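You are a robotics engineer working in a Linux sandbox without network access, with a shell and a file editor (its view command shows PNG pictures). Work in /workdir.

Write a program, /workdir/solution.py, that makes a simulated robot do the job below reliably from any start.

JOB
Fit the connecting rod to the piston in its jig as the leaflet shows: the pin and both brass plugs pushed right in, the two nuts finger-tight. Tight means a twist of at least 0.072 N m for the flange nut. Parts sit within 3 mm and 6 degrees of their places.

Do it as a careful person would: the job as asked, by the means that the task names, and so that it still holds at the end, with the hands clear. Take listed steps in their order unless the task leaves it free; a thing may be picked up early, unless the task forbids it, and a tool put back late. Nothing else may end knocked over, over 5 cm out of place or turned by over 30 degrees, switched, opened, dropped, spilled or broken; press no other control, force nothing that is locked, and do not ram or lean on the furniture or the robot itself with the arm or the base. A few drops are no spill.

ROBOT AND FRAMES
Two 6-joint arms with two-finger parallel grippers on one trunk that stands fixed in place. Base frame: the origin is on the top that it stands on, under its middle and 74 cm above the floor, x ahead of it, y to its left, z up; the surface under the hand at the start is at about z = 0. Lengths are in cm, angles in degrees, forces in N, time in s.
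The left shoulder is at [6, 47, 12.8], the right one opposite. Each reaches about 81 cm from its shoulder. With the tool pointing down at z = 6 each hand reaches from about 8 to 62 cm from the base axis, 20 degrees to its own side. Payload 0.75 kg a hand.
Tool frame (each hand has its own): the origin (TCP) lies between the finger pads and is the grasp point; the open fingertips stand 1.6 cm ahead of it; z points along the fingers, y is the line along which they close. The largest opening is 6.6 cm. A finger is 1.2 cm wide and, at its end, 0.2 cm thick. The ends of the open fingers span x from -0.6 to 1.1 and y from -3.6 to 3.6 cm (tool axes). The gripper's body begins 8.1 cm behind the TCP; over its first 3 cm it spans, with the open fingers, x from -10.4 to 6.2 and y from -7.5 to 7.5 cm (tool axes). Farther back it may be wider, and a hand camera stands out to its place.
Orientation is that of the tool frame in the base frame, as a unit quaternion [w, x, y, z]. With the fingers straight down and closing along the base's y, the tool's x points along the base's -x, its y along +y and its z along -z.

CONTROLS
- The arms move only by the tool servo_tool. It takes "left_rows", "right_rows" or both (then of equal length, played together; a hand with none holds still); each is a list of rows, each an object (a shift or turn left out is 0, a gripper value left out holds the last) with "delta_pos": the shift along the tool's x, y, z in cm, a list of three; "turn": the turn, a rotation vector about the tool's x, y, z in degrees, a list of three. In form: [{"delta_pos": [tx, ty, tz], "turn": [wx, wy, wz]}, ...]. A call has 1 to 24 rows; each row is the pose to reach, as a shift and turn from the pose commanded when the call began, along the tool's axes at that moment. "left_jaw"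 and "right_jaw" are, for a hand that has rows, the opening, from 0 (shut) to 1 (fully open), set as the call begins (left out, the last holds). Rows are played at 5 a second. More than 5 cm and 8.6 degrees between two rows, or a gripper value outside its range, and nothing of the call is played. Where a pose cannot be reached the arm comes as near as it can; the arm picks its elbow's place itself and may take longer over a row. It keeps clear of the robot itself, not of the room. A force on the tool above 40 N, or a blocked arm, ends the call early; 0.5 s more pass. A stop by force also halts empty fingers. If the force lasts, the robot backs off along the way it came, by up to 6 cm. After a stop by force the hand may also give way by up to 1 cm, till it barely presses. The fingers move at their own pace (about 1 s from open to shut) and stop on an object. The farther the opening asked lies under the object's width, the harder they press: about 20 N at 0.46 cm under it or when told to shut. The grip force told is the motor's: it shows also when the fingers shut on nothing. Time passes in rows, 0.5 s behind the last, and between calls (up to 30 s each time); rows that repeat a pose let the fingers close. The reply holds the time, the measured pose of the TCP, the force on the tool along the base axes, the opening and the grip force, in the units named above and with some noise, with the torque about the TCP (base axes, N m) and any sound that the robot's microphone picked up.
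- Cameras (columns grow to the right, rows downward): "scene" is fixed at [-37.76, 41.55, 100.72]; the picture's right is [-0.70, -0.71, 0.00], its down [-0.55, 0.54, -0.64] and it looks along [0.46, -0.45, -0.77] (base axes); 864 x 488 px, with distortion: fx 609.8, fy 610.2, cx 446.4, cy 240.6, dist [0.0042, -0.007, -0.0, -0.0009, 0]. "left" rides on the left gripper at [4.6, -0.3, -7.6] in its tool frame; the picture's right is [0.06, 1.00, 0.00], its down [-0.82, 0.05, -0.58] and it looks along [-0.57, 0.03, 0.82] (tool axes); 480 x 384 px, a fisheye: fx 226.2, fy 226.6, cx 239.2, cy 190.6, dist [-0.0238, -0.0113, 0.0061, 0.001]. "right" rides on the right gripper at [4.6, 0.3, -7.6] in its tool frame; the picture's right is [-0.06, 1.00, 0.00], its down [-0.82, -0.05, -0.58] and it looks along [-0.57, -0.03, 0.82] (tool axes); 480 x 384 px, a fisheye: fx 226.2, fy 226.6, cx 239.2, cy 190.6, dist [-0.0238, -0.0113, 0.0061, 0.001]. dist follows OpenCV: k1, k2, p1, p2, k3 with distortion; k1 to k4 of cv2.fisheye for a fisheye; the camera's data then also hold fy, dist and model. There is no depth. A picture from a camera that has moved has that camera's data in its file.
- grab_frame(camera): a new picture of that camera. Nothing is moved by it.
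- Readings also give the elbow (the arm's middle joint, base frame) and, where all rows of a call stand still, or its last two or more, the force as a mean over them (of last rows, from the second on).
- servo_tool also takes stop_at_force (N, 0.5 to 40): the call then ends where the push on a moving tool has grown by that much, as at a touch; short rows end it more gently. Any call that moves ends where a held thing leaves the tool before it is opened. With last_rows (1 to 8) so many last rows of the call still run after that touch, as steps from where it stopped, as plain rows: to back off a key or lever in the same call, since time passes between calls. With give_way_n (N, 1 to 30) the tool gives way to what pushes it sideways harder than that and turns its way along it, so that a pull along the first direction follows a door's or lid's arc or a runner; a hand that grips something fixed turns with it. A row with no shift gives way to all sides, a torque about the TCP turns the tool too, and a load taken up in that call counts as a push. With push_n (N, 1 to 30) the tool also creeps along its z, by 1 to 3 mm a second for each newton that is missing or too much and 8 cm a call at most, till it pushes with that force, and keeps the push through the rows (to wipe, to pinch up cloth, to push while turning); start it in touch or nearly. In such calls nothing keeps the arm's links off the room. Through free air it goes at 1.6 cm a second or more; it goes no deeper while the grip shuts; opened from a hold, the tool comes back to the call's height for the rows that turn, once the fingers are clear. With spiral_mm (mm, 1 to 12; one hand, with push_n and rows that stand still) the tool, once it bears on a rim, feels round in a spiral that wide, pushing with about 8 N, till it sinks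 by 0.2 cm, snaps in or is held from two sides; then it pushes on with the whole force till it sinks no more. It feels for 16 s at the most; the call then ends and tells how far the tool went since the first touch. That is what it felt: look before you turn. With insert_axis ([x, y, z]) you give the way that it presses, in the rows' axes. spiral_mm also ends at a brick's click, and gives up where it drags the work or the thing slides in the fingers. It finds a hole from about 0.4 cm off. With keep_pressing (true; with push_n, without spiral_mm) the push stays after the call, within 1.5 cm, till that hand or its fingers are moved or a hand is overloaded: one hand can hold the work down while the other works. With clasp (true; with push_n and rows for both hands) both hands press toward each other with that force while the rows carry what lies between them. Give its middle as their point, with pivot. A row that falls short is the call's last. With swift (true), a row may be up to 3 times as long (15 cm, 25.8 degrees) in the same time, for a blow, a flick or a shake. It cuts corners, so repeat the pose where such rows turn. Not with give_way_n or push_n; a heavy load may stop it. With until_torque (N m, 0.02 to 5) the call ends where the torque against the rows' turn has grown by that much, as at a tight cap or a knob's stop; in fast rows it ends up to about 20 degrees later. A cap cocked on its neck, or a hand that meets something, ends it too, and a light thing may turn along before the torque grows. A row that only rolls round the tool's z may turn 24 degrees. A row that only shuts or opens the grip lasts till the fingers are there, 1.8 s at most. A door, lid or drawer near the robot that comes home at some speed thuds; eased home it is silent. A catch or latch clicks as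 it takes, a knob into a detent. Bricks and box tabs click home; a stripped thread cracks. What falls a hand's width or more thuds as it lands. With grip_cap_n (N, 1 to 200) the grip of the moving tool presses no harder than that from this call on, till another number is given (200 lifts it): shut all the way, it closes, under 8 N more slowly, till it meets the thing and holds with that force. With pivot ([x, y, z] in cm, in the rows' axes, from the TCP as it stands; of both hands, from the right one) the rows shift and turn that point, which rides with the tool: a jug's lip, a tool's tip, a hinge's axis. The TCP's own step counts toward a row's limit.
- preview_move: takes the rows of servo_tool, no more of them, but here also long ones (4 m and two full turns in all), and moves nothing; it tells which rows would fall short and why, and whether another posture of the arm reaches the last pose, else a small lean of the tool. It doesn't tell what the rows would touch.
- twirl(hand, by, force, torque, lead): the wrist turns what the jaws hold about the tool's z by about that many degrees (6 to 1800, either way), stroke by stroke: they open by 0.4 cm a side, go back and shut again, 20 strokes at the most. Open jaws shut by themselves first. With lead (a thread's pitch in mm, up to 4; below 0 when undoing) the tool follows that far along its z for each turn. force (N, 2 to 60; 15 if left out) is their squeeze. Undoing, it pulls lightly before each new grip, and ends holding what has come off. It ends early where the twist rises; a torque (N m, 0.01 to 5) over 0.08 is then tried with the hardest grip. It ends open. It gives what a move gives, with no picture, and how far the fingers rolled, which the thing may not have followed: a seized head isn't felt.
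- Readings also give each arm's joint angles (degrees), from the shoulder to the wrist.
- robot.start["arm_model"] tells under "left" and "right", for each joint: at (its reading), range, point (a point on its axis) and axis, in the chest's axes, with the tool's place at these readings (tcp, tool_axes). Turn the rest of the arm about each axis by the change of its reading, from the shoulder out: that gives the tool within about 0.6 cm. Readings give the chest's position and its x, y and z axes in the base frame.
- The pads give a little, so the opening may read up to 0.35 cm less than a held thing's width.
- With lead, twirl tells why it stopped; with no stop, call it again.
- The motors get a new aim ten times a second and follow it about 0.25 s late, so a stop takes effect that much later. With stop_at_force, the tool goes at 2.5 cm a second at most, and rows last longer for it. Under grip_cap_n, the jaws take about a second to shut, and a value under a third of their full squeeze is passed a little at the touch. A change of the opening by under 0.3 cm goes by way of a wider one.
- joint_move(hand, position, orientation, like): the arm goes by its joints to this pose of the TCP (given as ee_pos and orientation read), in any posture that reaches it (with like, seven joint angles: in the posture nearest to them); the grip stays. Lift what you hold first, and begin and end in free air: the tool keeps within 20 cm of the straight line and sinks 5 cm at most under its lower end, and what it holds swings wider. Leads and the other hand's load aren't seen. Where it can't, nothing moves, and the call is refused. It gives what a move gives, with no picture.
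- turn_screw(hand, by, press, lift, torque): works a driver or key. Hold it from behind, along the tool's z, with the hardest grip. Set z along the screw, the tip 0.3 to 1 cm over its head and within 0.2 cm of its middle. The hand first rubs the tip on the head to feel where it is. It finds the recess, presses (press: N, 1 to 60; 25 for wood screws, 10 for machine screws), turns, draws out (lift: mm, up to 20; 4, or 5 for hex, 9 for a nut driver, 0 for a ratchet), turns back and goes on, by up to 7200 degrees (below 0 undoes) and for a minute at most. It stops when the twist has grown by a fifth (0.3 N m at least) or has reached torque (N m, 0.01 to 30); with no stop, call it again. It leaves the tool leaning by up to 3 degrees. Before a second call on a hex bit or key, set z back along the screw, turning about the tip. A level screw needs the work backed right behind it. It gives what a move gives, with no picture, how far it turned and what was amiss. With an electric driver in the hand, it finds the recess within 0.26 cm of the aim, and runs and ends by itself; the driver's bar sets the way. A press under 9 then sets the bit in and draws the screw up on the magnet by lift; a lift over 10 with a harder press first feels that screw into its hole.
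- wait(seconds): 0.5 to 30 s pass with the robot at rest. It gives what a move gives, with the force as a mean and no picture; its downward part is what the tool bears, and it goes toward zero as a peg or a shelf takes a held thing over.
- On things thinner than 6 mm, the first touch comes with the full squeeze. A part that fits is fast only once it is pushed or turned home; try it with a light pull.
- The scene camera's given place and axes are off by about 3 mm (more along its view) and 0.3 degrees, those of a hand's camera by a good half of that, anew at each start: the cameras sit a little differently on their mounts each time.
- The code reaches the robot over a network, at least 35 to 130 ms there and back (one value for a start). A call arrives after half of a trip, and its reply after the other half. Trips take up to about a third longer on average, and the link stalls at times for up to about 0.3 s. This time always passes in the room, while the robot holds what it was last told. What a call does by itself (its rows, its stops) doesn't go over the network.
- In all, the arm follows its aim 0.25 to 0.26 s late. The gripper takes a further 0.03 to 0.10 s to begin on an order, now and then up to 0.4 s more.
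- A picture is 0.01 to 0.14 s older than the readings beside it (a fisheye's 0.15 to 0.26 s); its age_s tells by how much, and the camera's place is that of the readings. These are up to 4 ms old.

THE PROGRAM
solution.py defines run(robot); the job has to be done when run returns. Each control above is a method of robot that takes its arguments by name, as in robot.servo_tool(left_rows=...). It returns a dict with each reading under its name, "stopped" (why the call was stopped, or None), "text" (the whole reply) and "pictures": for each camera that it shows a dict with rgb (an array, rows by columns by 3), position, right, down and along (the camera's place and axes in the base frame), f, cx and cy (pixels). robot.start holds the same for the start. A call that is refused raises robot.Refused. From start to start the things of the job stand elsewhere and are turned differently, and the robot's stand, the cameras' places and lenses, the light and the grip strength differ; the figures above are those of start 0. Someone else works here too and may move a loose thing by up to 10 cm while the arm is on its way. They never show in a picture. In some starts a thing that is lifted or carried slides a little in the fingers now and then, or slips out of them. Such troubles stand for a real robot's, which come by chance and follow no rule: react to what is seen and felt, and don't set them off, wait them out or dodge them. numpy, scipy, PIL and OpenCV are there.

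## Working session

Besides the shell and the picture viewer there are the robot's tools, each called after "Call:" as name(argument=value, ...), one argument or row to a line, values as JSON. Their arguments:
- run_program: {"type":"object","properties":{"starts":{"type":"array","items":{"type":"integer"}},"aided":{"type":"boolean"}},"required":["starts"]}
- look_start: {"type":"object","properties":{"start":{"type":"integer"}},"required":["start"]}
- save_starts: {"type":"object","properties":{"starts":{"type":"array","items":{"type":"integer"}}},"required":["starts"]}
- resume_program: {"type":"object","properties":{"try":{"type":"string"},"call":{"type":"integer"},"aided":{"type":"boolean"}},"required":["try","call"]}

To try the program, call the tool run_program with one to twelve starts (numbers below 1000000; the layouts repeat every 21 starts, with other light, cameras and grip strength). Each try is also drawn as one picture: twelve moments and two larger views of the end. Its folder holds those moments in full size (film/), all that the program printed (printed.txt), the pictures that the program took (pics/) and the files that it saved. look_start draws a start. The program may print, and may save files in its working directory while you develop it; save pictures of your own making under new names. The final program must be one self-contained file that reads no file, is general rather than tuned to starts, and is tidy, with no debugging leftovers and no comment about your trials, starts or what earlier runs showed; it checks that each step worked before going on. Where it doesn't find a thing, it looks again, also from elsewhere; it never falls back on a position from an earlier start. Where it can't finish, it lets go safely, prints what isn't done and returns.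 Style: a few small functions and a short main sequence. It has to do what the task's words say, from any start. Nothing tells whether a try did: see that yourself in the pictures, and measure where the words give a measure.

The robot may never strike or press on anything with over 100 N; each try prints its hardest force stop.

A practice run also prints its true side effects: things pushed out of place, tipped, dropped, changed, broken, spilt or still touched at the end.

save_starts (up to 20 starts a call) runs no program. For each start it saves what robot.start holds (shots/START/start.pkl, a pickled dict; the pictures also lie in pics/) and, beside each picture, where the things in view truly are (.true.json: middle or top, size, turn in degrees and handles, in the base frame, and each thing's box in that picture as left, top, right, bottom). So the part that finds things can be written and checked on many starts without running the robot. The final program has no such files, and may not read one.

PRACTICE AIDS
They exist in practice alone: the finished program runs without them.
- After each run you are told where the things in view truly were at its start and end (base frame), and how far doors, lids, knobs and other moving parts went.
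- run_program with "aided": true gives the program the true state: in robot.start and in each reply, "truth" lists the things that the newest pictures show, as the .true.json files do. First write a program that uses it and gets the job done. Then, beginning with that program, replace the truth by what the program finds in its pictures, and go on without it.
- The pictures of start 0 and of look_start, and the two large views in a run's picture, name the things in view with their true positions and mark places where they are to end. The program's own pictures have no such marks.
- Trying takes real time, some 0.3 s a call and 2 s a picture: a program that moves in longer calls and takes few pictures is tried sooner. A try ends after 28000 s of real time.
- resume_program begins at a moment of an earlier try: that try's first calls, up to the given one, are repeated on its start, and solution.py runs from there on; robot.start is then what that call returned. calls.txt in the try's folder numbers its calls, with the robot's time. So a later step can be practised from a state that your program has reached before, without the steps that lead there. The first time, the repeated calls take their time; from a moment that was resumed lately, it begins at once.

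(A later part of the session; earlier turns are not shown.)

```bash
cd /workdir; cat src/f_bench.py src/g_parts.py
```

```text
# ---------------------------------------------------------------- the bench from above

CELL, LIFT = 0.25, 4.5
GRID = np.stack(np.meshgrid(np.arange(-24, 56, CELL), np.arange(-64, 64, CELL), indexing="ij"), -1)
LEVELS = (0, 0.4, 0.8, 1.2, 1.7, 2.3, 3, 4, 5.5, 7, 9, 11, 13, 15, 18, 21, 24, 27)
BODY = [((6, 47, 0), (6, 47, 18), 10), ((6, -47, 0), (6, -47, 18), 10),
        ((0, 0, 0), (0, 0, 5.1), 5), ((-0.6, 0, 0), (-12, 0, 60), 3.2)]


def around(place, radius):
    return norm(GRID - place[:2], axis=-1) < radius


def cells(points):
    index = np.clip(np.round((points[..., :2] - GRID[0, 0]) / CELL).astype(int), 0, np.array(GRID.shape[:2]) - 1)
    return index[..., 0], index[..., 1]


def disc(radius):
    return cv2.getStructuringElement(cv2.MORPH_ELLIPSE, (2 * round(radius / CELL) + 1,) * 2)


def tops(solids):
    """The height of solids over each cell."""
    heights = np.zeros(GRID.shape[:2], np.float32)
    for solid in solids:
        for face in solid[np.cross(solid[:, 1] - solid[:, 0], solid[:, 2] - solid[:, 0])[:, 2] > 1e-6]:
            i, j = cells(face)
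            patch = heights[i.min():i.max() + 1, j.min():j.max() + 1]
            cover = cv2.fillConvexPoly(np.zeros_like(patch), np.c_[j - j.min(), i - i.min()], face[:, 2].max())
            np.maximum(patch, cover, out=patch)
    return heights


def carve(pictures, ignored=None):
    """For each cell the lowest height through which a picture sees bare bench, or the ignored shape at its pose."""
    heights = np.full(GRID.shape[:2], 28, np.float32)
    for picture in pictures:
        red, blue, _ = cv2.split(picture.tones())
        bare = np.uint8((red + blue < 0.13) & (abs(red - blue) < 0.17))
        if ignored:
            bare |= cv2.dilate(picture.silhouette(*ignored), np.ones((7, 7)))
        bare = cv2.erode(bare, np.ones((3, 3)))
        eye = picture.camera[:3, 3]
        distance = norm(GRID - eye[:2], axis=-1)
        for z in LEVELS:
            todo = np.nonzero((heights > z) & (distance < 1.8 * (eye[2] - z)))
            u, v = picture.pixels(np.insert(GRID[todo], 2, z, 1)).round().astype(int).T
            heights[todo] = np.where(np.pad(bare, 1)[np.clip(v + 1, 0, 385), np.clip(u + 1, 0, 481)], z, heights[todo])
    return heights


def plan_view(pictures, grid):
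    """The tones just above the bench, as the median over the pictures that look down on them."""
    points = np.insert(grid, 2, 0.9, -1)
    stack = np.array([picture.sample(picture.tones(), points) for picture in pictures])
    for tones, picture in zip(stack, pictures):
        eye = picture.camera[:3, 3]
        tones[norm(grid - eye[:2], axis=-1) > 1.1 * eye[2]] = np.nan
    stack.sort(0)
    return np.nan_to_num(np.take_along_axis(stack, np.isfinite(stack).sum(0, keepdims=True) // 2 % len(stack), 0)[0])


def likeness(tones, colour):
    mean, spread = np.float32(colour)
    return np.exp(-0.5 * (((tones - mean) / spread) ** 2).sum(-1))


def patches(tones, grid, size, colour, count):
    """The oblongs of a size that best have a colour and stand out from their surroundings: their scores and poses."""
    step = grid[1, 0, 0] - grid[0, 0, 0]
    radius = int((norm(size) / 2 + 1) / step)
    window = np.moveaxis(np.mgrid[-radius:radius + 1, -radius:radius + 1, 0:1][..., 0], 0, -1) * step

    def mean(image, mask):
        return cv2.filter2D(image, -1, np.float32(mask / mask.sum()))

    scores, yaws, alike = [], range(0, 180, 15), likeness(tones, colour)
    for yaw in yaws:
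        along, across, _ = np.moveaxis(apply(Rz(-yaw), window), -1, 0)
        beyond, beside = abs(along) - size[0] / 2, abs(across) - size[1] / 2
        core, ends, sides = (beyond < -0.1) & (beside < -0.1), abs(beyond - 0.5) < 0.3, abs(beside - 0.5) < 0.3
        strips = [ends & (beside < 0) & (k * along > 0) for k in (1, -1)]
        strips += [sides & (beyond < 0) & (k * across > 0) for k in (1, -1)]
        inner = mean(tones, core)
        contrast = 1 - 1 / (1 + np.array([(mean(tones, s) - inner) ** 2 @ np.float32([100, 100, 8]) for s in strips]))
        scores.append(mean(alike, core) * np.sqrt(contrast[:2].mean(0)) * contrast[2:].min(0))
    best, which, found = np.max(scores, 0), np.argmax(scores, 0), []
    for _ in range(count):
        i = np.unravel_index(best.argmax(), best.shape)
        found.append((best[i], at(*grid[i][:2]) @ Rz(yaws[which[i]])))
        best[norm(grid - grid[i], axis=-1) < 0.8 * size[1]] = 0
    return found


def lattice(x0, x1, y0, y1, z0, z1, step=1.5):
    counts = [int(np.ceil((b - a) / step)) + 1 for a, b in ((x0, x1), (y0, y1), (z0, z1))]
    return np.array(list(product(*map(np.linspace, (x0, y0, z0), (x1, y1, z1), counts))))


HAND_BODY = np.vstack([lattice(-3.5, 2.5, -7.5, 7.5, -10.2, -7.3, 3), lattice(2.5, 6.2, -2, 2, -11.5, -7.8, 2.5),
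                       lattice(-12.5, -7, -3.3, 3.3, -14, -9.7, 3), lattice(-3, 3, -3, 3, -23, -12, 6)])


@lru_cache(maxsize=None)
def finger_points(gap):
    """Points on the edges of the fingers: those of their tips, and the rest."""
    points = Shape(finger_solids(gap), 0.4).points
    return points[points[:, 2] > -1.5], points[points[:, 2] < -1.5][::3]


def hand_points(gap):
    return np.vstack([HAND_BODY, *[points[::2] for points in finger_points(round(gap))]])


class Room:
    """The heights of what stands on the bench, and what it costs to put a hand somewhere among it."""

    def __init__(self, heights, floor=0):
        self.heights, self.floor = heights, floor
        self.near, self.close, self.wide = (cv2.dilate(heights, disc(radius)) for radius in (0.25, 0.75, 1.5))

    def depth(self, points):
        """How deep points reach into things or into the robot itself, with a margin."""
        index, level = cells(points), points[..., 2] - 1.25
        depth = np.maximum(self.close[index] - level, np.clip(self.wide[index] - level, 0, 0.3))
        for a, b, radius in BODY:
            axis = np.subtract(b, a)
            along = np.clip((points - a) @ axis / (axis @ axis), 0, 1)
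            depth = np.maximum(depth, radius - norm(points - a - along[..., None] * axis, axis=-1))
        return depth

    def cost(self, arm, T, points=HAND_BODY):
        """Below 10 is fair for a hand at T."""
        strain = arm.strain(T)
        return strain if strain == np.inf else strain + 10 * np.sqrt(self.depth(apply(T, points)).max())

    def grip_cost(self, arm, T, gap):
        """The cost of reaching down to T with open fingers."""
        tips, rest = (apply(T, points) for points in finger_points(round(gap, 1)))
        cost = np.inf if tips[:, 2].min() < self.floor + 0.05 else self.cost(arm, T)
        if cost < np.inf:
            cost += arm.strain(at(z=LIFT) @ T) + arm.strain(T @ at(z=-LIFT)) + 8 * abs(T[2, 1]) + sum(
                12 * np.clip(heights[cells(points)] - points[:, 2], 0, 1.5).mean() ** 0.5
                for points, heights in ((tips, self.heights), (tips, self.near), (rest, self.near)))
        return cost

    def route(self, arm, end, points):
        """Poses that take some points of the hand and its load clear of everything to a pose."""
        def leg(start, path):
            places = np.array([apply(T, points) for T in [start, *path]])
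            depths = self.depth(np.concatenate([places[1:], (places[1:] + places[:-1]) / 2])).max(1)
            return len(path) + 10 * np.sqrt(depths).sum(), depths.max(), path

        def ways_out(T):
            inward, sideways = unit(arm.shoulder[:2, 3] - T[:2, 3]), unit(T[:2, 1])
            vias = [at(*(inward * back), up) @ T for up, back in product((0, 4, 9, 16, 24), (0, 8, -8))]
            vias += [at(*(sideways * step)) @ T for step in (7, -7)]
            return sorted([leg(T, line(T, via)) for via in vias if arm.strain(via) < 9 or via is vias[0]], key=RANK)

        cost, worst, best = leg(arm.aim, arm.swing(arm.aim, end))
        if worst > 0:
            for (a, d, out), (b, e, back) in product(ways_out(arm.aim), ways_out(end)):
                if a + b + 4 < cost:
                    c, f, across = leg(out[-1], arm.swing(out[-1], back[-1]))
                    if a + b + c < cost:
                        cost, worst, best = a + b + c, max(d, e, f), out + across + back[-2::-1] + [end]
        note("route", len(best), cost - len(best), worst)
        if worst > 1 + max(self.depth(apply(T, points)).max() for T in (arm.aim, end)):
            return None
        return best

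    def views(self, arm, target, distances, count):
        """Hand poses that look at a target from different sides: their costs and poses."""
        options, points = [], hand_points(OPEN)
        for azimuth, elevation, distance in product(range(0, 360, 20), (55, 70), distances):
            T = view(target, azimuth, elevation, distance)
            ray = np.linspace(target, (T @ arm.mount)[:3, 3], 20)[5:]
            cost = self.cost(arm, T, points) + 10 * (self.heights[cells(ray)] > ray[:, 2]).any()
            options.append([cost + (elevation - 55) / 15 + (distance - distances[0]) / 3, azimuth, T])
        chosen = []
        for _ in range(count):
            cost, azimuth, T = min(options, key=RANK)
            chosen.append((cost, T))
            for option in options:
                option[0] += 16 * max(np.cos(np.radians(option[1] - azimuth)), 0) ** 2
        return sorted(chosen, key=lambda option: arm.joints_for(option[1])[5])


# ---------------------------------------------------------------- the parts

STEEL, DARK = ((0.18, 0.13, 0.03), (0.06, 0.06, 0.24)), ((0.2, 0.11, -0.3), (0.06, 0.06, 0.4))
BRASS, COPPER = ((0.3, -0.42, -0.05), (0.13, 0.24, 0.7)), ((0.53, -0.16, -0.2), (0.14, 0.13, 0.7))
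ORANGE, BEIGE = ((0.78, -0.58, -0.2), (0.15, 0.2, 0.7)), ((0.19, 0.05, 0.1), (0.05, 0.045, 0.4))
GREY = ((0.16, 0.12, -0.1), (0.05, 0.05, 0.35))
HALVES, ROLLS, AROUND = [Rz(0), Rz(180)], [Rx(a) for a in range(0, 360, 20)], range(0, 360, 30)


class Grip:
    """A way to hold a part: the fingertips reach beyond a point and close along the part's y, turned by across."""

    def __init__(self, point, across, lean, width, reach=0.0, cost=0.0):
        self.pose = at(*point) @ Rz(across) @ Ry(180 - lean) @ at(-0.315, 0, reach - 1.6)
        self.width, self.cost = width, cost


@dataclass(eq=False)
class Part:
    name: str
    shape: Shape
    colour: tuple
    size: tuple     # of the patch that it makes from above
    lays: list      # its poses on the bench: those it can be used from, then those that need one turn more each
    turns: list     # the turns that leave it as it is
    grips: list     # for fitting it
    spare: list     # for laying it elsewhere


ROD = Part("connecting rod", Shape(rod_solids()), DARK, (12, 2), [[at(z=0.95) @ Ry(90) @ at(z=4)]], HALVES,
           [Grip((0, 0, -2.3), 90, 0, 1.9), Grip((0, 0, -3.1), 90, 0, 1.9, cost=1),
            Grip((0, 0, -5.8), 0, 45, 1.3, 0.9, cost=8)], [])
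PIN = Part("pin", spindle((0.42, -2), (0.66, -2), (0.76, -1.88), (0.76, 1.88), (0.66, 2), (0.42, 2), (0.42, -2), ends=False),
           STEEL, (4, 1.6), [[at(z=0.77)]], [half @ roll for half in HALVES for roll in ROLLS],
           [Grip((-1, 0, -0.32), 0, 40, 1.55), Grip((-1.05, 0, -0.38), 0, 31, 1.55, cost=1)],
           [Grip((0, 0, 0), 0, lean, 1.55, 0.4) for lean in (0, 25)])
PLUG = Part("plug", spindle((0.61, -1), (0.77, -0.83), (0.77, -0.24), (0.4, -0.24), (0.4, 1)),
            BRASS, (1.6, 1.4), [[at(z=0.68) @ Ry(20), at(z=0.8)], [at(z=1) @ Ry(-90)]], ROLLS,
            [Grip((-0.8, 0, -0.6), 0, 40, 1.5), Grip((-0.88, 0, -0.55), 0, 31, 1.5, cost=1)],
            [Grip((-0.57, 0, 0), 0, lean + 20, 1.5, 0.35) for lean in AROUND]
            + [Grip((-0.5, 0, 0), 0, lean, 1.5, 0.05, cost=3) for lean in range(-150, -29, 10)])
SHELL = Part("rod shell", Shape(moved(Ry(90), [arc(1.4, 1.55, -0.95, 0.95, -90, 90)]), 0.15), COPPER, (2.6, 1.9),
             [[at(z=1.55), at(z=1.55) @ Rx(60) @ at(y=-0.4)], [Rx(180), at(z=0.95) @ Ry(90) @ at(z=0.8)]], HALVES,
             [Grip((0, side * 0.85, -1.25), 90, lean, 1.85, cost=abs(lean) / 8) for side in (1, -1) for lean in (0, 15, -15)],
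             [Grip((0, 0, -1.4), 90, lean, 1.85, 0.4) for lean in AROUND])
MANDREL = Part("mandrel", spindle((1.7, -1.4), (1.7, -1.15), (1.4, -1.15), (1.4, 1.15), (1.7, 1.15), (1.7, 1.4)),
               ORANGE, (3.1, 2.8), [[at(z=1.7)], [at(z=1.4) @ Ry(90)]], PIN.turns,
               [Grip((0, 0, -0.6), 90, 0, 2.75)], [Grip((0, 0, 0), 0, lean, 3.35, 0.7) for lean in (45, -45)])
CAP = Part("rod cap", Shape(cap_solids(), 0.2), DARK, (6.6, 1.9), [[at()]], HALVES,
           [Grip((0, 0, 1), 90, lean, 1.85, cost=abs(lean) / 8) for lean in (0, 20, -20)],
           [Grip((0, 0, 1), 90, lean, 1.85) for lean in (40, -40)])
NUT = Part("nut", Shape([lathe([(0.84, 0), (0.84, 0.13)]), lathe([(0.75, 0.13), (0.75, 1)], 6),
                         lathe([(0.43, -0.01), (0.43, 1.01)], 12)], 0.15), BRASS, (1.6, 1.4),
           [[at(), at(z=0.25) @ Ry(15)], [at(z=0.72) @ Ry(95) @ at(z=-0.5) @ Rz(30)], [at(z=1) @ Rx(180)]],
           [Rz(a) for a in range(0, 360, 60)], [Grip((-0.2, 0, 0.3), 0, 0, 1.3)],
           [Grip((0, 0, 0.35), 0, lean, 1.3, cost=1) for lean in (20, -20)]
           + [Grip((0, 0, 0.1), across, lean, 1.6, 0.3, cost=3) for across in (0, 90) for lean in range(45, 316, 15)])


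def colour_share(pictures, part, T):
    """How well the part's silhouette at T is filled with its colour, and set off by it from its surroundings."""
    shares = []
    for picture in pictures:
        inside, alike = picture.silhouette(part.shape, T), likeness(picture.tones(), part.colour)
        rim = cv2.dilate(inside, np.ones((9, 9))) - cv2.dilate(inside, np.ones((3, 3)))
        within, beside = (alike[(mask > 0) & np.isfinite(alike)] for mask in (inside, rim))
        shares.append(within.sum() / (len(within) + 2 * beside.sum() + 1))
    return np.mean(shares)


def match(pictures, part, poses, shifts, spread, count=1, others=(), axes=at()):
    """The best fit of a part from some poses and shifts: its merit and its pose."""
    fits = [fit(pictures, part.shape, T, spread, (4, 3, 2, 2), others, axes)
            for T in search(pictures, part.shape, poses, shifts, others)[:count]]
    return max([(score * np.sqrt(colour_share(pictures, part, T)), T) for T, score, _ in fits], key=RANK)


def tilts(part, T, angle):
    """A part's pose, and that pose tilted in eight directions."""
    middle = at(*apply(T, part.shape.points.mean(0)))
    return [T] + [middle @ Rz(way) @ Ry(angle) @ Rz(-way) @ inv(middle) @ T for way in range(0, 360, 45)]


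def recognise(pictures, part, place):
    """How a part would have to lie near a place to look as it does in the pictures: the merit and the pose."""
    shifts, level = lattice(-1.1, 1.1, -1.1, 1.1, -0.1, 1.5, 0.1), [0.3, 0.3, 0.3, 0.5, 0.5, 10]
    flat = max([match(pictures, part, [at(*place[:2]) @ Rz(yaw) @ lay for yaw in range(0, 360, 20)], shifts, level, 2)
                for lay in sum(part.lays, [])], key=RANK)
    merit, T = match(pictures, part, tilts(part, flat[1], 20), lattice(*[-0.4, 0.4] * 3, 0.1), [0.3] * 3 + [10] * 3, 3)
    return max(flat, (0.9 * merit, T), key=RANK)
```

```bash
cd /workdir; cat src/h_station.py src/i_finding.py
```

```text
# ---------------------------------------------------------------- the work station

FEET = (((0, 0), 6, 4), ((6, 47), 12, 1.5), ((6, -47), 12, 1.5), ((-7, 47), 9, 8), ((-7, -47), 9, 8))
JIG_VIEWS = ((90, 45, 34), (125, 55, 30), (60, 60, 29), (90, 68, 27), (105, 50, 29), (75, 50, 29))


class Station:
    """Both arms and what they have seen."""

    def __init__(self, robot):
        self.arms, self.refused = [Arm(robot, "left"), Arm(robot, "right")], robot.Refused
        self.room, self.busy, self.surveys = Room(tops([])), None, 0
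        self.pictures, self.known, self.leads, self.load = [], {}, [], None

    def go(self, arm, T, gap=None, hold=0):
        """Take an arm to T, the other one being out of its way."""
        if self.busy not in (None, arm):
            self.park(self.busy)
        self.busy = arm
        points = [hand_points(arm.gap), self.load.points if self.load else hand_points(gap or 0)]
        path = self.room.route(arm, T, np.vstack(points))
        if path is None or not arm.follow(path + [T] * hold, gap):
            arm.shunned.append(T)
            raise Trouble("the arm did not get there")

    def park(self, arm):
        self.go(arm, at(26, 47 * arm.side, 33) @ DOWN)
        self.busy = None

    def look(self, arm, T):
        self.go(arm, T, OPEN, hold=2)
        return arm.look()

    def survey(self):
        """Look over the whole bench, each time from somewhat other places."""
        turn = (0, 25, -25)[self.surveys % 3]
        self.surveys += 1
        self.pictures = [self.look(arm, at(x, y * arm.side, 31) @ Rz(turn) @ DOWN @ Ry(lean)) for arm in self.arms
                         for x, y, lean in ((24, 40, 0), (27, 22, 0), (17, 15, 0), (6, 23, 12))]

    def map(self):
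        """Turn the survey into a view from above and the heights of all things."""
        heights = carve(self.pictures)
        rim = cv2.convexHull(cv2.findNonZero(np.uint8(heights == 0)))
        self.bench = cv2.erode(cv2.fillConvexPoly(np.zeros_like(heights), rim, 1), disc(1), borderValue=0) > 0
        heights *= self.bench
        for foot, radius, height in FEET:
            heights[around(foot, radius)] = np.minimum(heights, height)[around(foot, radius)]
            self.bench &= ~around(foot, radius - 1) | (heights == 0)
        self.bench &= heights < 28
        self.plan = plan_view(self.pictures, GRID) * self.bench[..., None]
        self.carved = heights
        self.set_known()

    def set_known(self, **solids):
        """Put the exact heights of known things in the place of the carved ones."""
        self.known.update(solids)
        self.exact = tops(sum(self.known.values(), []))
        near = cv2.dilate(self.exact, disc(1.5)) > 0
        self.heights = np.where(self.exact > 0, self.exact, np.minimum(self.carved, np.where(near, 3.5, 28)))
        self.room = Room(np.maximum(self.heights, 2))

    def room_about(self, pictures, part, T):
        """What close pictures show to stand round a part."""
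        seen = np.minimum(carve(pictures, (part.shape, T)), np.maximum(self.heights, 3.5))
        floor = apply(T, part.shape.points)[:, 2].min()
        return Room(np.where(around(T[:3, 3], 8) & (self.exact == 0), seen, self.heights), floor)

    def forget(self, part, T):
        """Strike a part that has been taken off the map."""
        self.plan[cv2.dilate(tops(moved(at(z=1) @ T, part.shape.solids)), disc(1)) > 0] = 0
        self.leads = [lead for lead in self.leads if norm(lead[1][:2] - T[:2, 3]) > 2]

    def calibrate(self):
        """Find the jig, and by it the errors of both arms."""
        for arm in self.arms:
            arm.mount = find_mount([picture for picture in self.pictures if picture.arm is arm])
        self.map()
        guesses = [T @ Rz(yaw) for _, T in patches(self.plan, GRID, (13.2, 13.2), BEIGE, 3) for yaw in range(0, 180, 15)]
        self.calibration = None
        for arm, overview in zip(self.arms, self.pictures[2::4]):
            rough = sight([overview], JIG, guesses, 4)[0]
            rough = at(*rough[:2, 3]) @ Rz(heading(rough[:, 0]) % 180)
            self.calibration = self.calibration or Calibration(self.arms, rough)
            poses = [view([*rough[:2, 3], 9], -azimuth * arm.side, *rest) for azimuth, *rest in JIG_VIEWS]
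            for T in [T for T in poses if self.room.cost(arm, T, hand_points(OPEN)) < 10][:4]:
                self.pictures.append(self.look(arm, T))
                self.calibration.add(self.pictures[-1], *sight(self.pictures[-1:], JIG, [rough], 1))
        self.jig = self.calibration.refine(self.pictures)
        self.known["jig"] = moved(self.jig, JIG.solids)
        self.map()

    def find_holder(self):
        """Gives the pose that the rod has in its holder."""
        fits = []
        for _, T in patches(self.plan, GRID, (9.6, 9), GREY, 3):
            pictures = sorted(self.pictures, key=lambda picture: norm(picture.pixels(T[:3, 3]) - picture.centre))[:3]
            fits.append(sight(pictures, HOLDER, [T @ at(z=13) @ Rz(yaw) for yaw in range(0, 180, 15)], 3, [1, 1, 0.1, 0.3, 0.3, 5]))
        note("holder", [(score, six(T)) for T, score, _ in fits])
        T = max(fits, key=itemgetter(1))[0]
        self.set_known(holder=moved(T, HOLDER.solids), **{ROD.name: moved(T, ROD.shape.solids)})
        return T

    def inspect(self, target, distances, count=3):
        """Pictures of a target from several sides, by the arm that gets there best."""
        views = {arm: self.room.views(arm, target, distances, count) for arm in self.arms}
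        arm = min(self.arms, key=lambda arm: sum(min(cost, 30) for cost, _ in views[arm]) - 3 * (arm is self.busy))
        note("views", arm.name, np.array([cost for cost, _ in views[arm]]))
        pictures = []
        for cost, T in views[arm]:
            with suppress(Trouble):
                pictures += [self.look(arm, T)] if cost < 25 else []
        return pictures


# ---------------------------------------------------------------- finding parts

RIVALS = {PLUG: NUT, NUT: PLUG}
DOUBTFUL, SURE = 0.17, 0.26


def stripes(pictures, T):
    """How far the shading of a pin at T runs along it, as that of a polished cylinder does (0 to 1)."""
    sums = np.zeros(2)
    for picture in pictures:
        ends = picture.pixels(apply(T, [(-1.5, 0, 0), (1.5, 0, 0)]))
        inside = cv2.erode(picture.silhouette(PIN.shape, T), np.ones((7, 7))) > 0
        (c, s), (gx, gy) = unit(ends[1] - ends[0]), (g[inside] for g in picture.gradients())
        sums += norm(gx * s - gy * c, axis=1).sum(), (norm(gx * c + gy * s, axis=1) + 0.5).sum()
    return min(sums[0] / (4 * sums[1] + 1), 1)


def spot(station, pictures, part, place):
    """The likeliest part of a kind within 12 cm of a place: its merit and its pose."""
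    i, j = cells(place)
    grid, best = GRID[max(i - 48, 0):i + 48, max(j - 48, 0):j + 48], (0, None)
    for score, patch in patches(plan_view(pictures, grid), grid, part.size, part.colour, 24 if part is PIN else 4):
        if best[0] < SURE and score > 0.12:
            merit, T = recognise(pictures, part, patch[:3, 3])
            merit *= np.sqrt(stripes(pictures, T)) if part is PIN else 1
            rival = recognise(pictures, RIVALS[part], patch[:3, 3])[0] if part in RIVALS else 0
            note("spot", part.name, score, merit, rival, six(T))
            if rival > max(merit, DOUBTFUL):
                station.leads.append((RIVALS[part], T[:3, 3]))
            else:
                best = max(best, (merit, T), key=RANK)
    return best


def locate(station, part):
    """The pose of a loose part and close pictures of it. The bench is surveyed anew where it is not found."""
    for attempt in range(3):
        if attempt:
            station.survey()
            station.map()
        leads = [place for kind, place in station.leads[::-1] if kind is part]
        station.leads = [lead for lead in station.leads if lead[0] is not part]
        best = (DOUBTFUL, None, None)
        for place in leads[:2] + [T[:3, 3] for _, T in patches(station.plan, GRID, part.size, part.colour, 4)]:
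            note("look for", part.name, place)
            if best[0] < SURE and all(norm(place[:2] - other[:2]) > 1.5 for _, other in station.leads):
                pictures = station.inspect([*place[:2], 1], (17, 22, 28))
                if len(pictures) > 1:
                    best = max(best, (*spot(station, pictures, part, place), pictures), key=RANK)
        if best[2]:
            return best[1:]
    raise Lost(f"the {part.name} is not to be found")


def examine(station, part, T):
    """Look at a part that should be about at T among the known things: its merit, its pose and the pictures."""
    pictures = station.inspect(T[:3, 3], (17, 22, 28), 2)
    if not pictures:
        raise Trouble(f"there is no view of the {part.name}")
    others = [solid for name, solids in station.known.items() if name != part.name for solid in solids]
    merit, found = match(pictures, part, tilts(part, T, 12), lattice(*[-0.8, 0.8] * 3, 0.1), [0.3] * 3 + [8] * 3, 2, others)
    note("examine", part.name, merit, six(inv(T) @ found))
    return merit, found, pictures
```

```bash
cd /workdir; cat src/j_handling.py src/k_steps.py; cat dev.py build.py ed.py
```

```text
# ---------------------------------------------------------------- choosing a grip

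UP, TIP, PLAY, STEEPEST = np.array([0, 0, 1.0]), np.array([0.315, 0, 1.6]), 1.2, -0.47


@dataclass
class Seat:
    """Where a part is to go along a way. It is free, and it is let go, so far short of there."""
    pose: np.ndarray
    way: np.ndarray
    free: float
    release: float
    cost: float = 0
    on_bench: bool = False

    def short(self, distance):
        return at(*(-distance * self.way)) @ self.pose


def best_seat(station, arm, hold, seats):
    """The seat that an arm serves best with the tool at hold in the part's frame, and the cost of it."""
    return min([(seat.cost + station.room.cost(arm, seat.short(seat.release) @ hold)
                 + arm.strain(seat.short(seat.free + 1) @ hold), seat) for seat in seats], key=RANK)


def grips_at(room, arms, part, T, grips):
    """The ways to take a part that lies at T, the cheapest first: cost, arm, grip and tool pose."""
    tools = [(grip, T @ turn @ grip.pose) for grip, turn in product(grips, part.turns)]
    options = [(grip.cost + room.grip_cost(arm, tool, grip.width + PLAY), arm, grip, tool)
               for grip, tool in tools if tool[2, 2] < STEEPEST for arm in arms]
    return sorted([option for option in options if option[0] < np.inf], key=RANK)


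def direct_grip(station, room, part, T, seat_costs):
    """The cheapest grip with which a part at T goes to its seat."""
    options = [(cost + seat_costs[arm, grip], arm, grip, tool)
               for (arm, grip), onward in seat_costs.items() if onward < np.inf
               for cost, _, _, tool in grips_at(room, [arm], part, T, [grip])]
    return min(options, key=RANK, default=(np.inf,))


def free_places(station, part):
    """Poses on bare bench, the nearest to the jig first."""
    bare = cv2.erode(np.uint8(station.bench & (station.heights < 0.5)), disc(part.size[0] / 2 + 2.5))
    places = sorted(GRID[::14, ::14][bare[::14, ::14] > 0], key=lambda place: norm((place - station.jig[:2, 3]) * [1, 2]))
    return [at(*place) @ Rz(yaw) for place in places[:24] for yaw in AROUND]


def detour(station, part, picks, seat_costs, limit):
    """The cheapest of some picks that lays a part on the bench such that it can be fitted from there, and that seat."""
    room, places, onward = Room(station.heights), free_places(station, part), {}
    best = (limit, None, None)
    for pick, (rank, lays) in product(picks, enumerate(part.lays)):
        cost, arm, grip, _ = pick
        for (k, lay), turn in product(enumerate(lays), part.turns):
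            for n, place in enumerate(places if (lay @ turn @ grip.pose)[2, 2] < STEEPEST else []):
                if cost + 40 * rank + 2 > best[0]:
                    break
                total = cost + 40 * rank + room.grip_cost(arm, at(z=0.1) @ place @ lay @ turn @ grip.pose, grip.width + PLAY)
                if rank == 0 and total < best[0]:
                    if (n, k) not in onward:
                        onward[n, k] = direct_grip(station, room, part, place @ lays[0], seat_costs)[0]
                    total += onward[n, k]
                if total < best[0]:
                    best = (total, pick, Seat(place @ lay @ turn, -UP, 1.5, 0.05, on_bench=True))
    return best


def choose(station, room, part, T, seats):
    """The arm, grip and tool pose with which to take a part, and its seats: its own, or one on the bench first."""
    seat_costs = {(arm, grip): best_seat(station, arm, grip.pose, seats)[0] for arm, grip in product(station.arms, part.grips)}
    cost, *direct = direct_grip(station, room, part, T, seat_costs)
    picks = grips_at(room, station.arms, part, T, part.spare + part.grips)
    least = min(seat_costs.values())
    total, pick, seat = detour(station, part, picks, {key: c - least for key, c in seat_costs.items()}, min(cost - least - 10, 150))
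    note("choose", part.name, "direct", cost, "seat", least, "detour", total, pick and (pick[0], pick[1].name, six(seat.pose)))
    if pick:
        return *pick[1:], [seat]
    if not direct:
        raise Trouble(f"the {part.name} is out of reach")
    return *direct, seats


# ---------------------------------------------------------------- taking and placing

class Load:
    """A part in a hand."""

    def __init__(self, arm, part, grip, pose):
        self.arm, self.part, self.grip, self.pose = arm, part, grip, pose

    @property
    def points(self):
        return apply(self.pose, self.part.shape.points[::4])

    def measure(self):
        """See how the part really sits between the fingers. Gives the picture."""
        picture = self.arm.look()
        tool = picture.tool
        poses = [tool @ at(*TIP) @ Ry(angle) @ at(*-TIP) @ self.pose for angle in (0, 10, -10, 20, -20)]
        shifts = np.outer(np.linspace(-0.5, 0.5, 21), tool[:3, :3] @ [0.91, 0, 0.42])
        merit, T = match([picture], self.part, poses, shifts, [0.15, 0.02, 0.15, 0.3, 6, 0.5], 2, axes=tool)
        note("in hand", self.part.name, merit, self.arm.gap, six(at(*-TIP) @ inv(tool) @ T @ inv(self.pose) @ at(*TIP)))
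        if self.arm.gap < 0.7:
            raise Trouble(f"the {self.part.name} has slipped out")
        if merit > 0.1:
            self.pose = inv(tool) @ T
        return picture


def take(station, part, T, arm, grip, tool):
    """Take a part that was seen at T, with a last look from just above it."""
    station.leads.append((part, T[:3, 3]))
    station.go(arm, tool @ at(z=-LIFT), grip.width + PLAY, hold=2)
    others = [solid for name, solids in station.known.items() if name != part.name for solid in solids]
    merit, seen = match([arm.look()], part, [T], lattice(-0.8, 0.8, -0.8, 0.8, 0, 0, 0.05), [0.3, 0.3, 0.1, 1, 1, 4], 1, others)
    note("last look", part.name, merit, seen[:3, 3] - T[:3, 3], six(seen @ inv(T))[3:])
    if merit < 0.12:
        raise Trouble(f"the {part.name} is no longer there")
    aim, way = seen @ inv(T) @ tool, tool[:3, 2]
    arm.settle(aim @ at(z=-2.5), TIP, way, 0.1, 3)
    missing = arm.advance(aim, TIP, way)
    if missing < 0.4:
        arm.grip(0)
    miss = six(at(*-TIP) @ inv(arm.tool) @ aim @ at(*TIP))
    note("gripped", part.name, missing, arm.gap, miss)
    if abs(arm.gap - grip.width) > 0.35:
        arm.shunned.append(tool)
        let_go(station, arm, grip.width + PLAY)
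        raise Trouble(f"the {part.name} was not gripped well")
    station.load = Load(arm, part, grip, at(*TIP) @ pose(miss * [1, 0, 1, 0, 1, 0]) @ at(*-TIP) @ inv(grip.pose))
    station.set_known(**{part.name: []})
    arm.move(at(z=LIFT) @ arm.aim, 1.5, 2)
    station.load.measure()
    station.forget(part, T)


def let_go(station, arm, gap):
    arm.grip(gap)
    station.load = None
    arm.move(arm.aim @ at(z=-LIFT), 1.5, 2)


def jig_offset(station, picture):
    """The small correction of poses by which the jig lies where a picture shows it."""
    load = station.load
    others = moved(picture.tool @ load.pose, load.part.shape.solids) + station.known[ROD.name]
    T, score, _ = fit([picture], JIG, station.jig, [0.1, 0.1, 0.1, 0.1, 0.1, 0.2], (4, 3, 2, 2), others)
    note("jig offset", score, apply(T @ inv(station.jig), picture.tool[:3, 3]) - picture.tool[:3, 3])
    return T @ inv(station.jig) if score > 0.3 else at()


def insert(station, seats):
    """Bring the load to the best of some seats, trying a little to each side where it meets a rim. Gives that seat."""
    load, arm = station.load, station.load.arm
    cost, seat = best_seat(station, arm, inv(load.pose), seats)
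    if cost == np.inf:
        raise Trouble(f"the {load.part.name} is not held so that it can be fitted")
    way = seat.way @ seat.pose[:3, :3]
    nose, sideways = way * (load.part.shape.points @ way).max(), np.linalg.svd([way])[2][1:]
    station.go(arm, seat.short(seat.free + 1.2) @ inv(load.pose))
    for offset in [(0, 0), (0, 0), (0.1, 0), (-0.1, 0), (0, 0.1), (0, -0.1)]:
        arm.move(seat.short(seat.free) @ inv(load.pose), 1, 2)
        picture = load.measure()
        shift, hold = at() if seat.on_bench else jig_offset(station, picture), at(*(offset @ sideways)) @ inv(load.pose)
        point = apply(load.pose, nose)
        arm.settle(shift @ seat.short(seat.free) @ hold, point, seat.way, 0.3 if seat.on_bench else 0.06, 6)
        missing = arm.advance(shift @ seat.short(seat.release) @ hold, point, seat.way)
        note("inserted", load.part.name, missing, offset)
        if missing < 0.25 or seat.on_bench:
            return seat
    arm.move(seat.short(seat.free + 1.2) @ inv(load.pose), 1, 2)
    raise Trouble(f"the {load.part.name} does not go in")


def lay_aside(station):
    """Lay what a hand holds on the bench."""
    load = station.load
    if load.arm.gap > 0.7:
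        seats = [Seat(place @ lay @ turn, -UP, 1.5, 0.05, on_bench=True) for place in free_places(station, load.part)[::5]
                 for lays in load.part.lays for lay in lays for turn in load.part.turns
                 if (lay @ turn @ inv(load.pose))[2, 2] < STEEPEST]
        insert(station, seats)
    station.leads.append((load.part, load.arm.tool[:3, 3]))
    let_go(station, load.arm, load.grip.width + PLAY)


# ---------------------------------------------------------------- the steps

BORE, SPLIT, CAP_HEIGHT, STUD_Y, PITCH = 7.2, 17.2, 2.25, 2.55, 0.125


def install(station, part, seats, finish, source=None):
    """Find a part, bring it to one of its seats and finish it there, over again until that has worked.

    The source is a pose at which to look first. Gives the part's pose in the end.
    """
    for _ in range(10):
        try:
            if station.load:
                lay_aside(station)
            merit, T, pictures = (0, None, None) if source is None else examine(station, part, source)
            if merit < DOUBTFUL:
                source = None
                station.set_known(**{part.name: []})
                T, pictures = locate(station, part)
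            arm, grip, tool, goals = choose(station, station.room_about(pictures, part, T), part, T, seats)
            take(station, part, T, arm, grip, tool)
            seat = insert(station, goals)
            if seat.on_bench:
                station.leads.append((part, seat.pose[:3, 3]))
                let_go(station, arm, grip.width + PLAY)
            else:
                source = seat.pose
                return finish(station, part, seat)
        except (Trouble, station.refused) as trouble:
            note("TROUBLE", part.name, trouble)
    raise Lost(f"the {part.name} could not be fitted")


def drop_in(station, part, seat):
    """Let a part go and see that it sits in its place."""
    let_go(station, station.load.arm, station.load.grip.width + PLAY)
    merit, T, _ = examine(station, part, seat.pose)
    miss = six(inv(seat.pose) @ T)
    if merit > 0.12:
        station.set_known(**{part.name: moved(T, part.shape.solids)})
    if merit < 0.12 or norm(miss[:3]) > 0.35 or norm(miss[4:]) > 8:
        raise Trouble(f"the {part.name} does not sit right")
    return T


def push_in(depth):
    """Let a part go in the bore and push it on with the shut fingertips, until its end is so far from the middle."""
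    def finish(station, part, seat):
        arm, tail = station.load.arm, part.shape.points[:, 0].min()
        end = at(*station.jig[:2, 3], BORE) @ at(*-seat.pose[:3, 3]) @ seat.pose @ at(-depth, 0, -0.35)
        tool = end @ Ry(140) @ at(0.17, 0, -1.6)
        let_go(station, arm, 2.6)
        arm.grip(0)
        start = seat.short(seat.release - tail + 0.7)[:3, 3] @ seat.way - end[:3, 3] @ seat.way
        arm.settle(at(*(start * seat.way)) @ tool, TIP, seat.way, 0.1, 3)
        missing = arm.advance(tool, TIP, seat.way)
        note("pushed", part.name, missing)
        arm.move(at(*(-2 * seat.way)) @ arm.aim, 1)
        let_go(station, arm, OPEN)
        arm.look()
        return seat.pose
    return finish


def bore_seats(jig, centre, free, release, sides):
    poses = [(jig @ Rz(side) @ at(centre, 0, BORE) @ Rx(roll), roll) for side in sides for roll in (0, 20, -20, 40, -40)]
    return [Seat(T, T[:3, 0], free, release, abs(roll) / 8) for T, roll in poses]


def top_seats(T, free, release, turns=HALVES):
    return [Seat(T @ turn, -UP, free, release) for turn in turns]


def hover(arm, target):
    """Bring the fingertips to a height and about over a point."""
    for _ in range(4):
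        miss = target - apply(arm.tool, (0, 0, 1.6))
        note("hover", miss)
        if abs(miss[2]) < 0.1 and norm(miss[:2]) < 0.2:
            break
        arm.move(at(*(miss * [0.5, 0.5, 0.8])) @ arm.aim, 0.5, 2)


def screw_on(station, part, seat):
    """Run a nut down its stud stroke by stroke, and tighten it."""
    arm, height = station.load.arm, seat.release
    for _ in range(16):
        start = arm.joints[5]
        free = arm.roll(120 - start, until_torque=0.09)
        height -= PITCH * (arm.joints[5] - start) / 360
        note("stroke", arm.joints[5] - start, height, apply(arm.tool, (0, 0, 1.6)) - seat.pose[:3, 3], arm.gap)
        arm.grip(2.4)
        station.load = None
        if not free:
            break
        arm.roll(-240)
        hover(arm, seat.short(max(height, 0) + 0.45)[:3, 3])
        arm.grip(0)
    turn = at(*seat.short(0.42)[:3, 3]) @ Rz(heading(arm.tool[:, 0]) + 180 + 60 * (arm.joints[5] > 60)) @ DOWN
    arm.move(at(z=2) @ arm.aim, 1)
    arm.move(at(z=2) @ turn @ at(*-TIP))
    arm.settle(at(z=1) @ turn @ at(*-TIP), TIP, -UP, 0.1, 3)
    arm.advance(turn @ at(*-TIP), TIP, -UP)
    arm.grip(0)
    start = arm.joints[5]
    arm.follow([arm.aim @ at(*TIP) @ Rz(angle) @ at(*-TIP) for angle in range(2, 40, 2)], until_torque=0.12)
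    note("tightened", arm.joints[5] - start, arm.gap, arm.reply[arm.name + "_torque"])
    let_go(station, arm, 2.6)
    merit, T, _ = examine(station, part, seat.pose @ Rz(heading(arm.tool[:, 0]) - heading(seat.pose[:, 0])))
    return T


def assemble(station):
    station.survey()
    station.calibrate()
    jig = station.jig
    rod = install(station, ROD, top_seats(jig @ at(z=SPLIT), 4.3, 0.05), drop_in, station.find_holder())
    pin = install(station, PIN, bore_seats(jig, 0, 5.6, 2.25, (0, 180)), push_in(2.4))
    side = 180 * (pin[:3, 0] @ jig[:3, 0] < 0)
    install(station, PLUG, bore_seats(jig, -1.8, 2.7, 0.85, [side]), push_in(2.7))
    install(station, PLUG, bore_seats(jig, -1.8, 2.7, 0.85, [side + 180]), push_in(2.9))
    rod = at(*rod[:2, 3], SPLIT) @ Rz(heading(rod[:, 0]))
    install(station, SHELL, top_seats(rod, 2.2, 0.5), drop_in)
    install(station, MANDREL, top_seats(rod, 2.6, 0.05), drop_in)
    install(station, CAP, top_seats(rod, 4, 0.8), drop_in)
    for y in (STUD_Y, -STUD_Y):
        install(station, NUT, top_seats(rod @ at(0, y, CAP_HEIGHT), 1.7, 0.75, [Rz(a) for a in AROUND]), screw_on)


def run(robot):
    station = Station(robot)
    try:
        assemble(station)
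    except (Trouble, Lost) as trouble:
        print("Not finished:", trouble)
    if station.busy:
        station.park(station.busy)
import sys; sys.path.insert(0,'/workdir')
import os; os.environ['OMP_NUM_THREADS']=os.environ['OPENBLAS_NUM_THREADS']='1'
import asm,pickle,time,traceback
from asm import *
np.set_printoptions(precision=2,suppress=True,linewidth=250)
NAMES={'connecting rod':'connecting rod','pin':'gudgeon pin','plug':'pin plug','rod shell':'rod shell','mandrel':'setting mandrel','rod cap':'rod cap','nut':'flange nut'}
class Log:
    """wraps the robot: counts calls, logs to log.txt"""
    def __init__(s,robot,first=0):
        s.r=robot; s.start=robot.start; s.n=first; s.f=open('log.txt','w',buffering=1); s.Refused=robot.Refused; s.t=0; s.truth={}; s.fresh={}; s.station=None; s.npic=0
        asm.note=s.note; s.see(robot.start)
    def note(s,*a):
        a=list(a)
        if a[0] in('in hand','examine','last look','pushed','believed') and s.fresh:
            a+=['TRUE',s.tell(NAMES[a[1]])]
            if a[0]=='in hand': l=s.station.load; a+=['prior',apply(l.arm.tool@l.pose,(l.part.shape.points.max(0)+l.part.shape.points.min(0))/2)+s.offset()]
        print(f'[{s.n} {s.t:.0f}s]',*[round(float(x),2) if isinstance(x,(float,np.floating)) else x for x in a],file=s.f)
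    def offset(s): return np.r_[np.array(s.truth['piston'][0]['centre'][:2])-s.station.jig[:2,3],0]
    def tell(s,n): return [(t['centre'],t['yaw'],t['tilt']) for t in s.fresh.get(n,[])]
    def see(s,r):
        if r.get('truth'):
            d={}
            for t in r['truth']: d.setdefault(t['name'],[]).append(t)
            s.truth.update(d); s.fresh=d
    def __getattr__(s,k):
        if k.startswith('__'): raise AttributeError(k)
        def call(**kw):
            s.n+=1
            try: r=getattr(s.r,k)(**kw)
            except s.Refused as e: s.note('!! REFUSED',str(e)[:300]); raise
            s.t=r.get('time_s',s.t); s.see(r)
            if k!='grab_frame':
                ex=[l[:200] for l in r['text'].split('\n') if not l.startswith(('left_','right_','chest','time_s','stops so')) and 'joints allow' not in l]
                if ex or r['stopped']: s.note('!!',k,ex)
            return r
        return call
    def show(s,*names):
        s.fresh={}; s.grab_frame(camera='scene')
        for n in names: s.note('TRUTH',n,s.tell(n))
def state(a): return f"{a.name} p{a.tool[:3,3]} aim{a.aim[:3,3]-a.tool[:3,3]} gap {a.gap} grip {a.reply[a.name+'_grip_force']} F{a.reply.get(a.name+'_mean force',a.reply[a.name+'_force'])} T{a.reply[a.name+'_torque']}"
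def drive(robot,resume=None):
    """Runs asm.run with logging and a checkpoint after each part; resume=(run folder, number of parts done)"""
    log=Log(robot); done=[]; install=asm.install; init=Station.__init__; old=None
    if resume:
        n,old,olddone=pickle.load(open(f'/workdir/runs/{resume[0]}/cp{resume[1]}.pkl','rb')); log.n=n
    def new_init(st,r):
        init(st,r); log.station=st
        if old:
            st.__dict__.update({k:v for k,v in old.__dict__.items() if k!='refused'}); st.set_known(); st.leads=[]
            for a in st.arms: a.robot=r
    Station.__init__=new_init
    if old:
        real={k:getattr(Station,k) for k in('survey','calibrate','find_holder')}
        for k in real: setattr(Station,k,lambda st:old.holder_pose)
    def checkpoint(st):
        keep=st.refused,st.room; st.refused=st.room=None
        for a in st.arms: a.robot=None
        pickle.dump((log.n,st,done),open(f'cp{len(done)}.pkl','wb')); st.refused,st.room=keep
        for a in st.arms: a.robot=log
        log.note('CHECKPOINT',len(done),'cpu',time.process_time())
    def new_install(st,part,*a,**k):
        if old and len(done)<len(olddone): done.append(olddone[len(done)]); return done[-1]
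        if old:
            for key,f in real.items(): setattr(Station,key,f)
        if not done: st.holder_pose=a[2] if len(a)>2 else None; log.note('cal',[x.error for x in st.arms],six(st.jig)); checkpoint(st)
        log.note('=== STEP',part.name); T=install(st,part,*a,**k); done.append(T); checkpoint(st); return T
    asm.install=new_install
    try: asm.run(log)
    except BaseException: log.note('CRASH',traceback.format_exc()); raise
    log.note('END')
import glob
src=''.join(open(f).read() for f in sorted(glob.glob('/workdir/src/[a-z]_*.py')))
open('/workdir/asm.py','w').write(src.rstrip()+'\n')
print(len(src.splitlines()),'lines')
def sub(f,a,b):
    import glob
    f=glob.glob(f'/workdir/src/{f}_*.py')[0]
    s=open(f).read(); assert s.count(a)>=1,(f,a); open(f,'w').write(s.replace(a,b,1))
```

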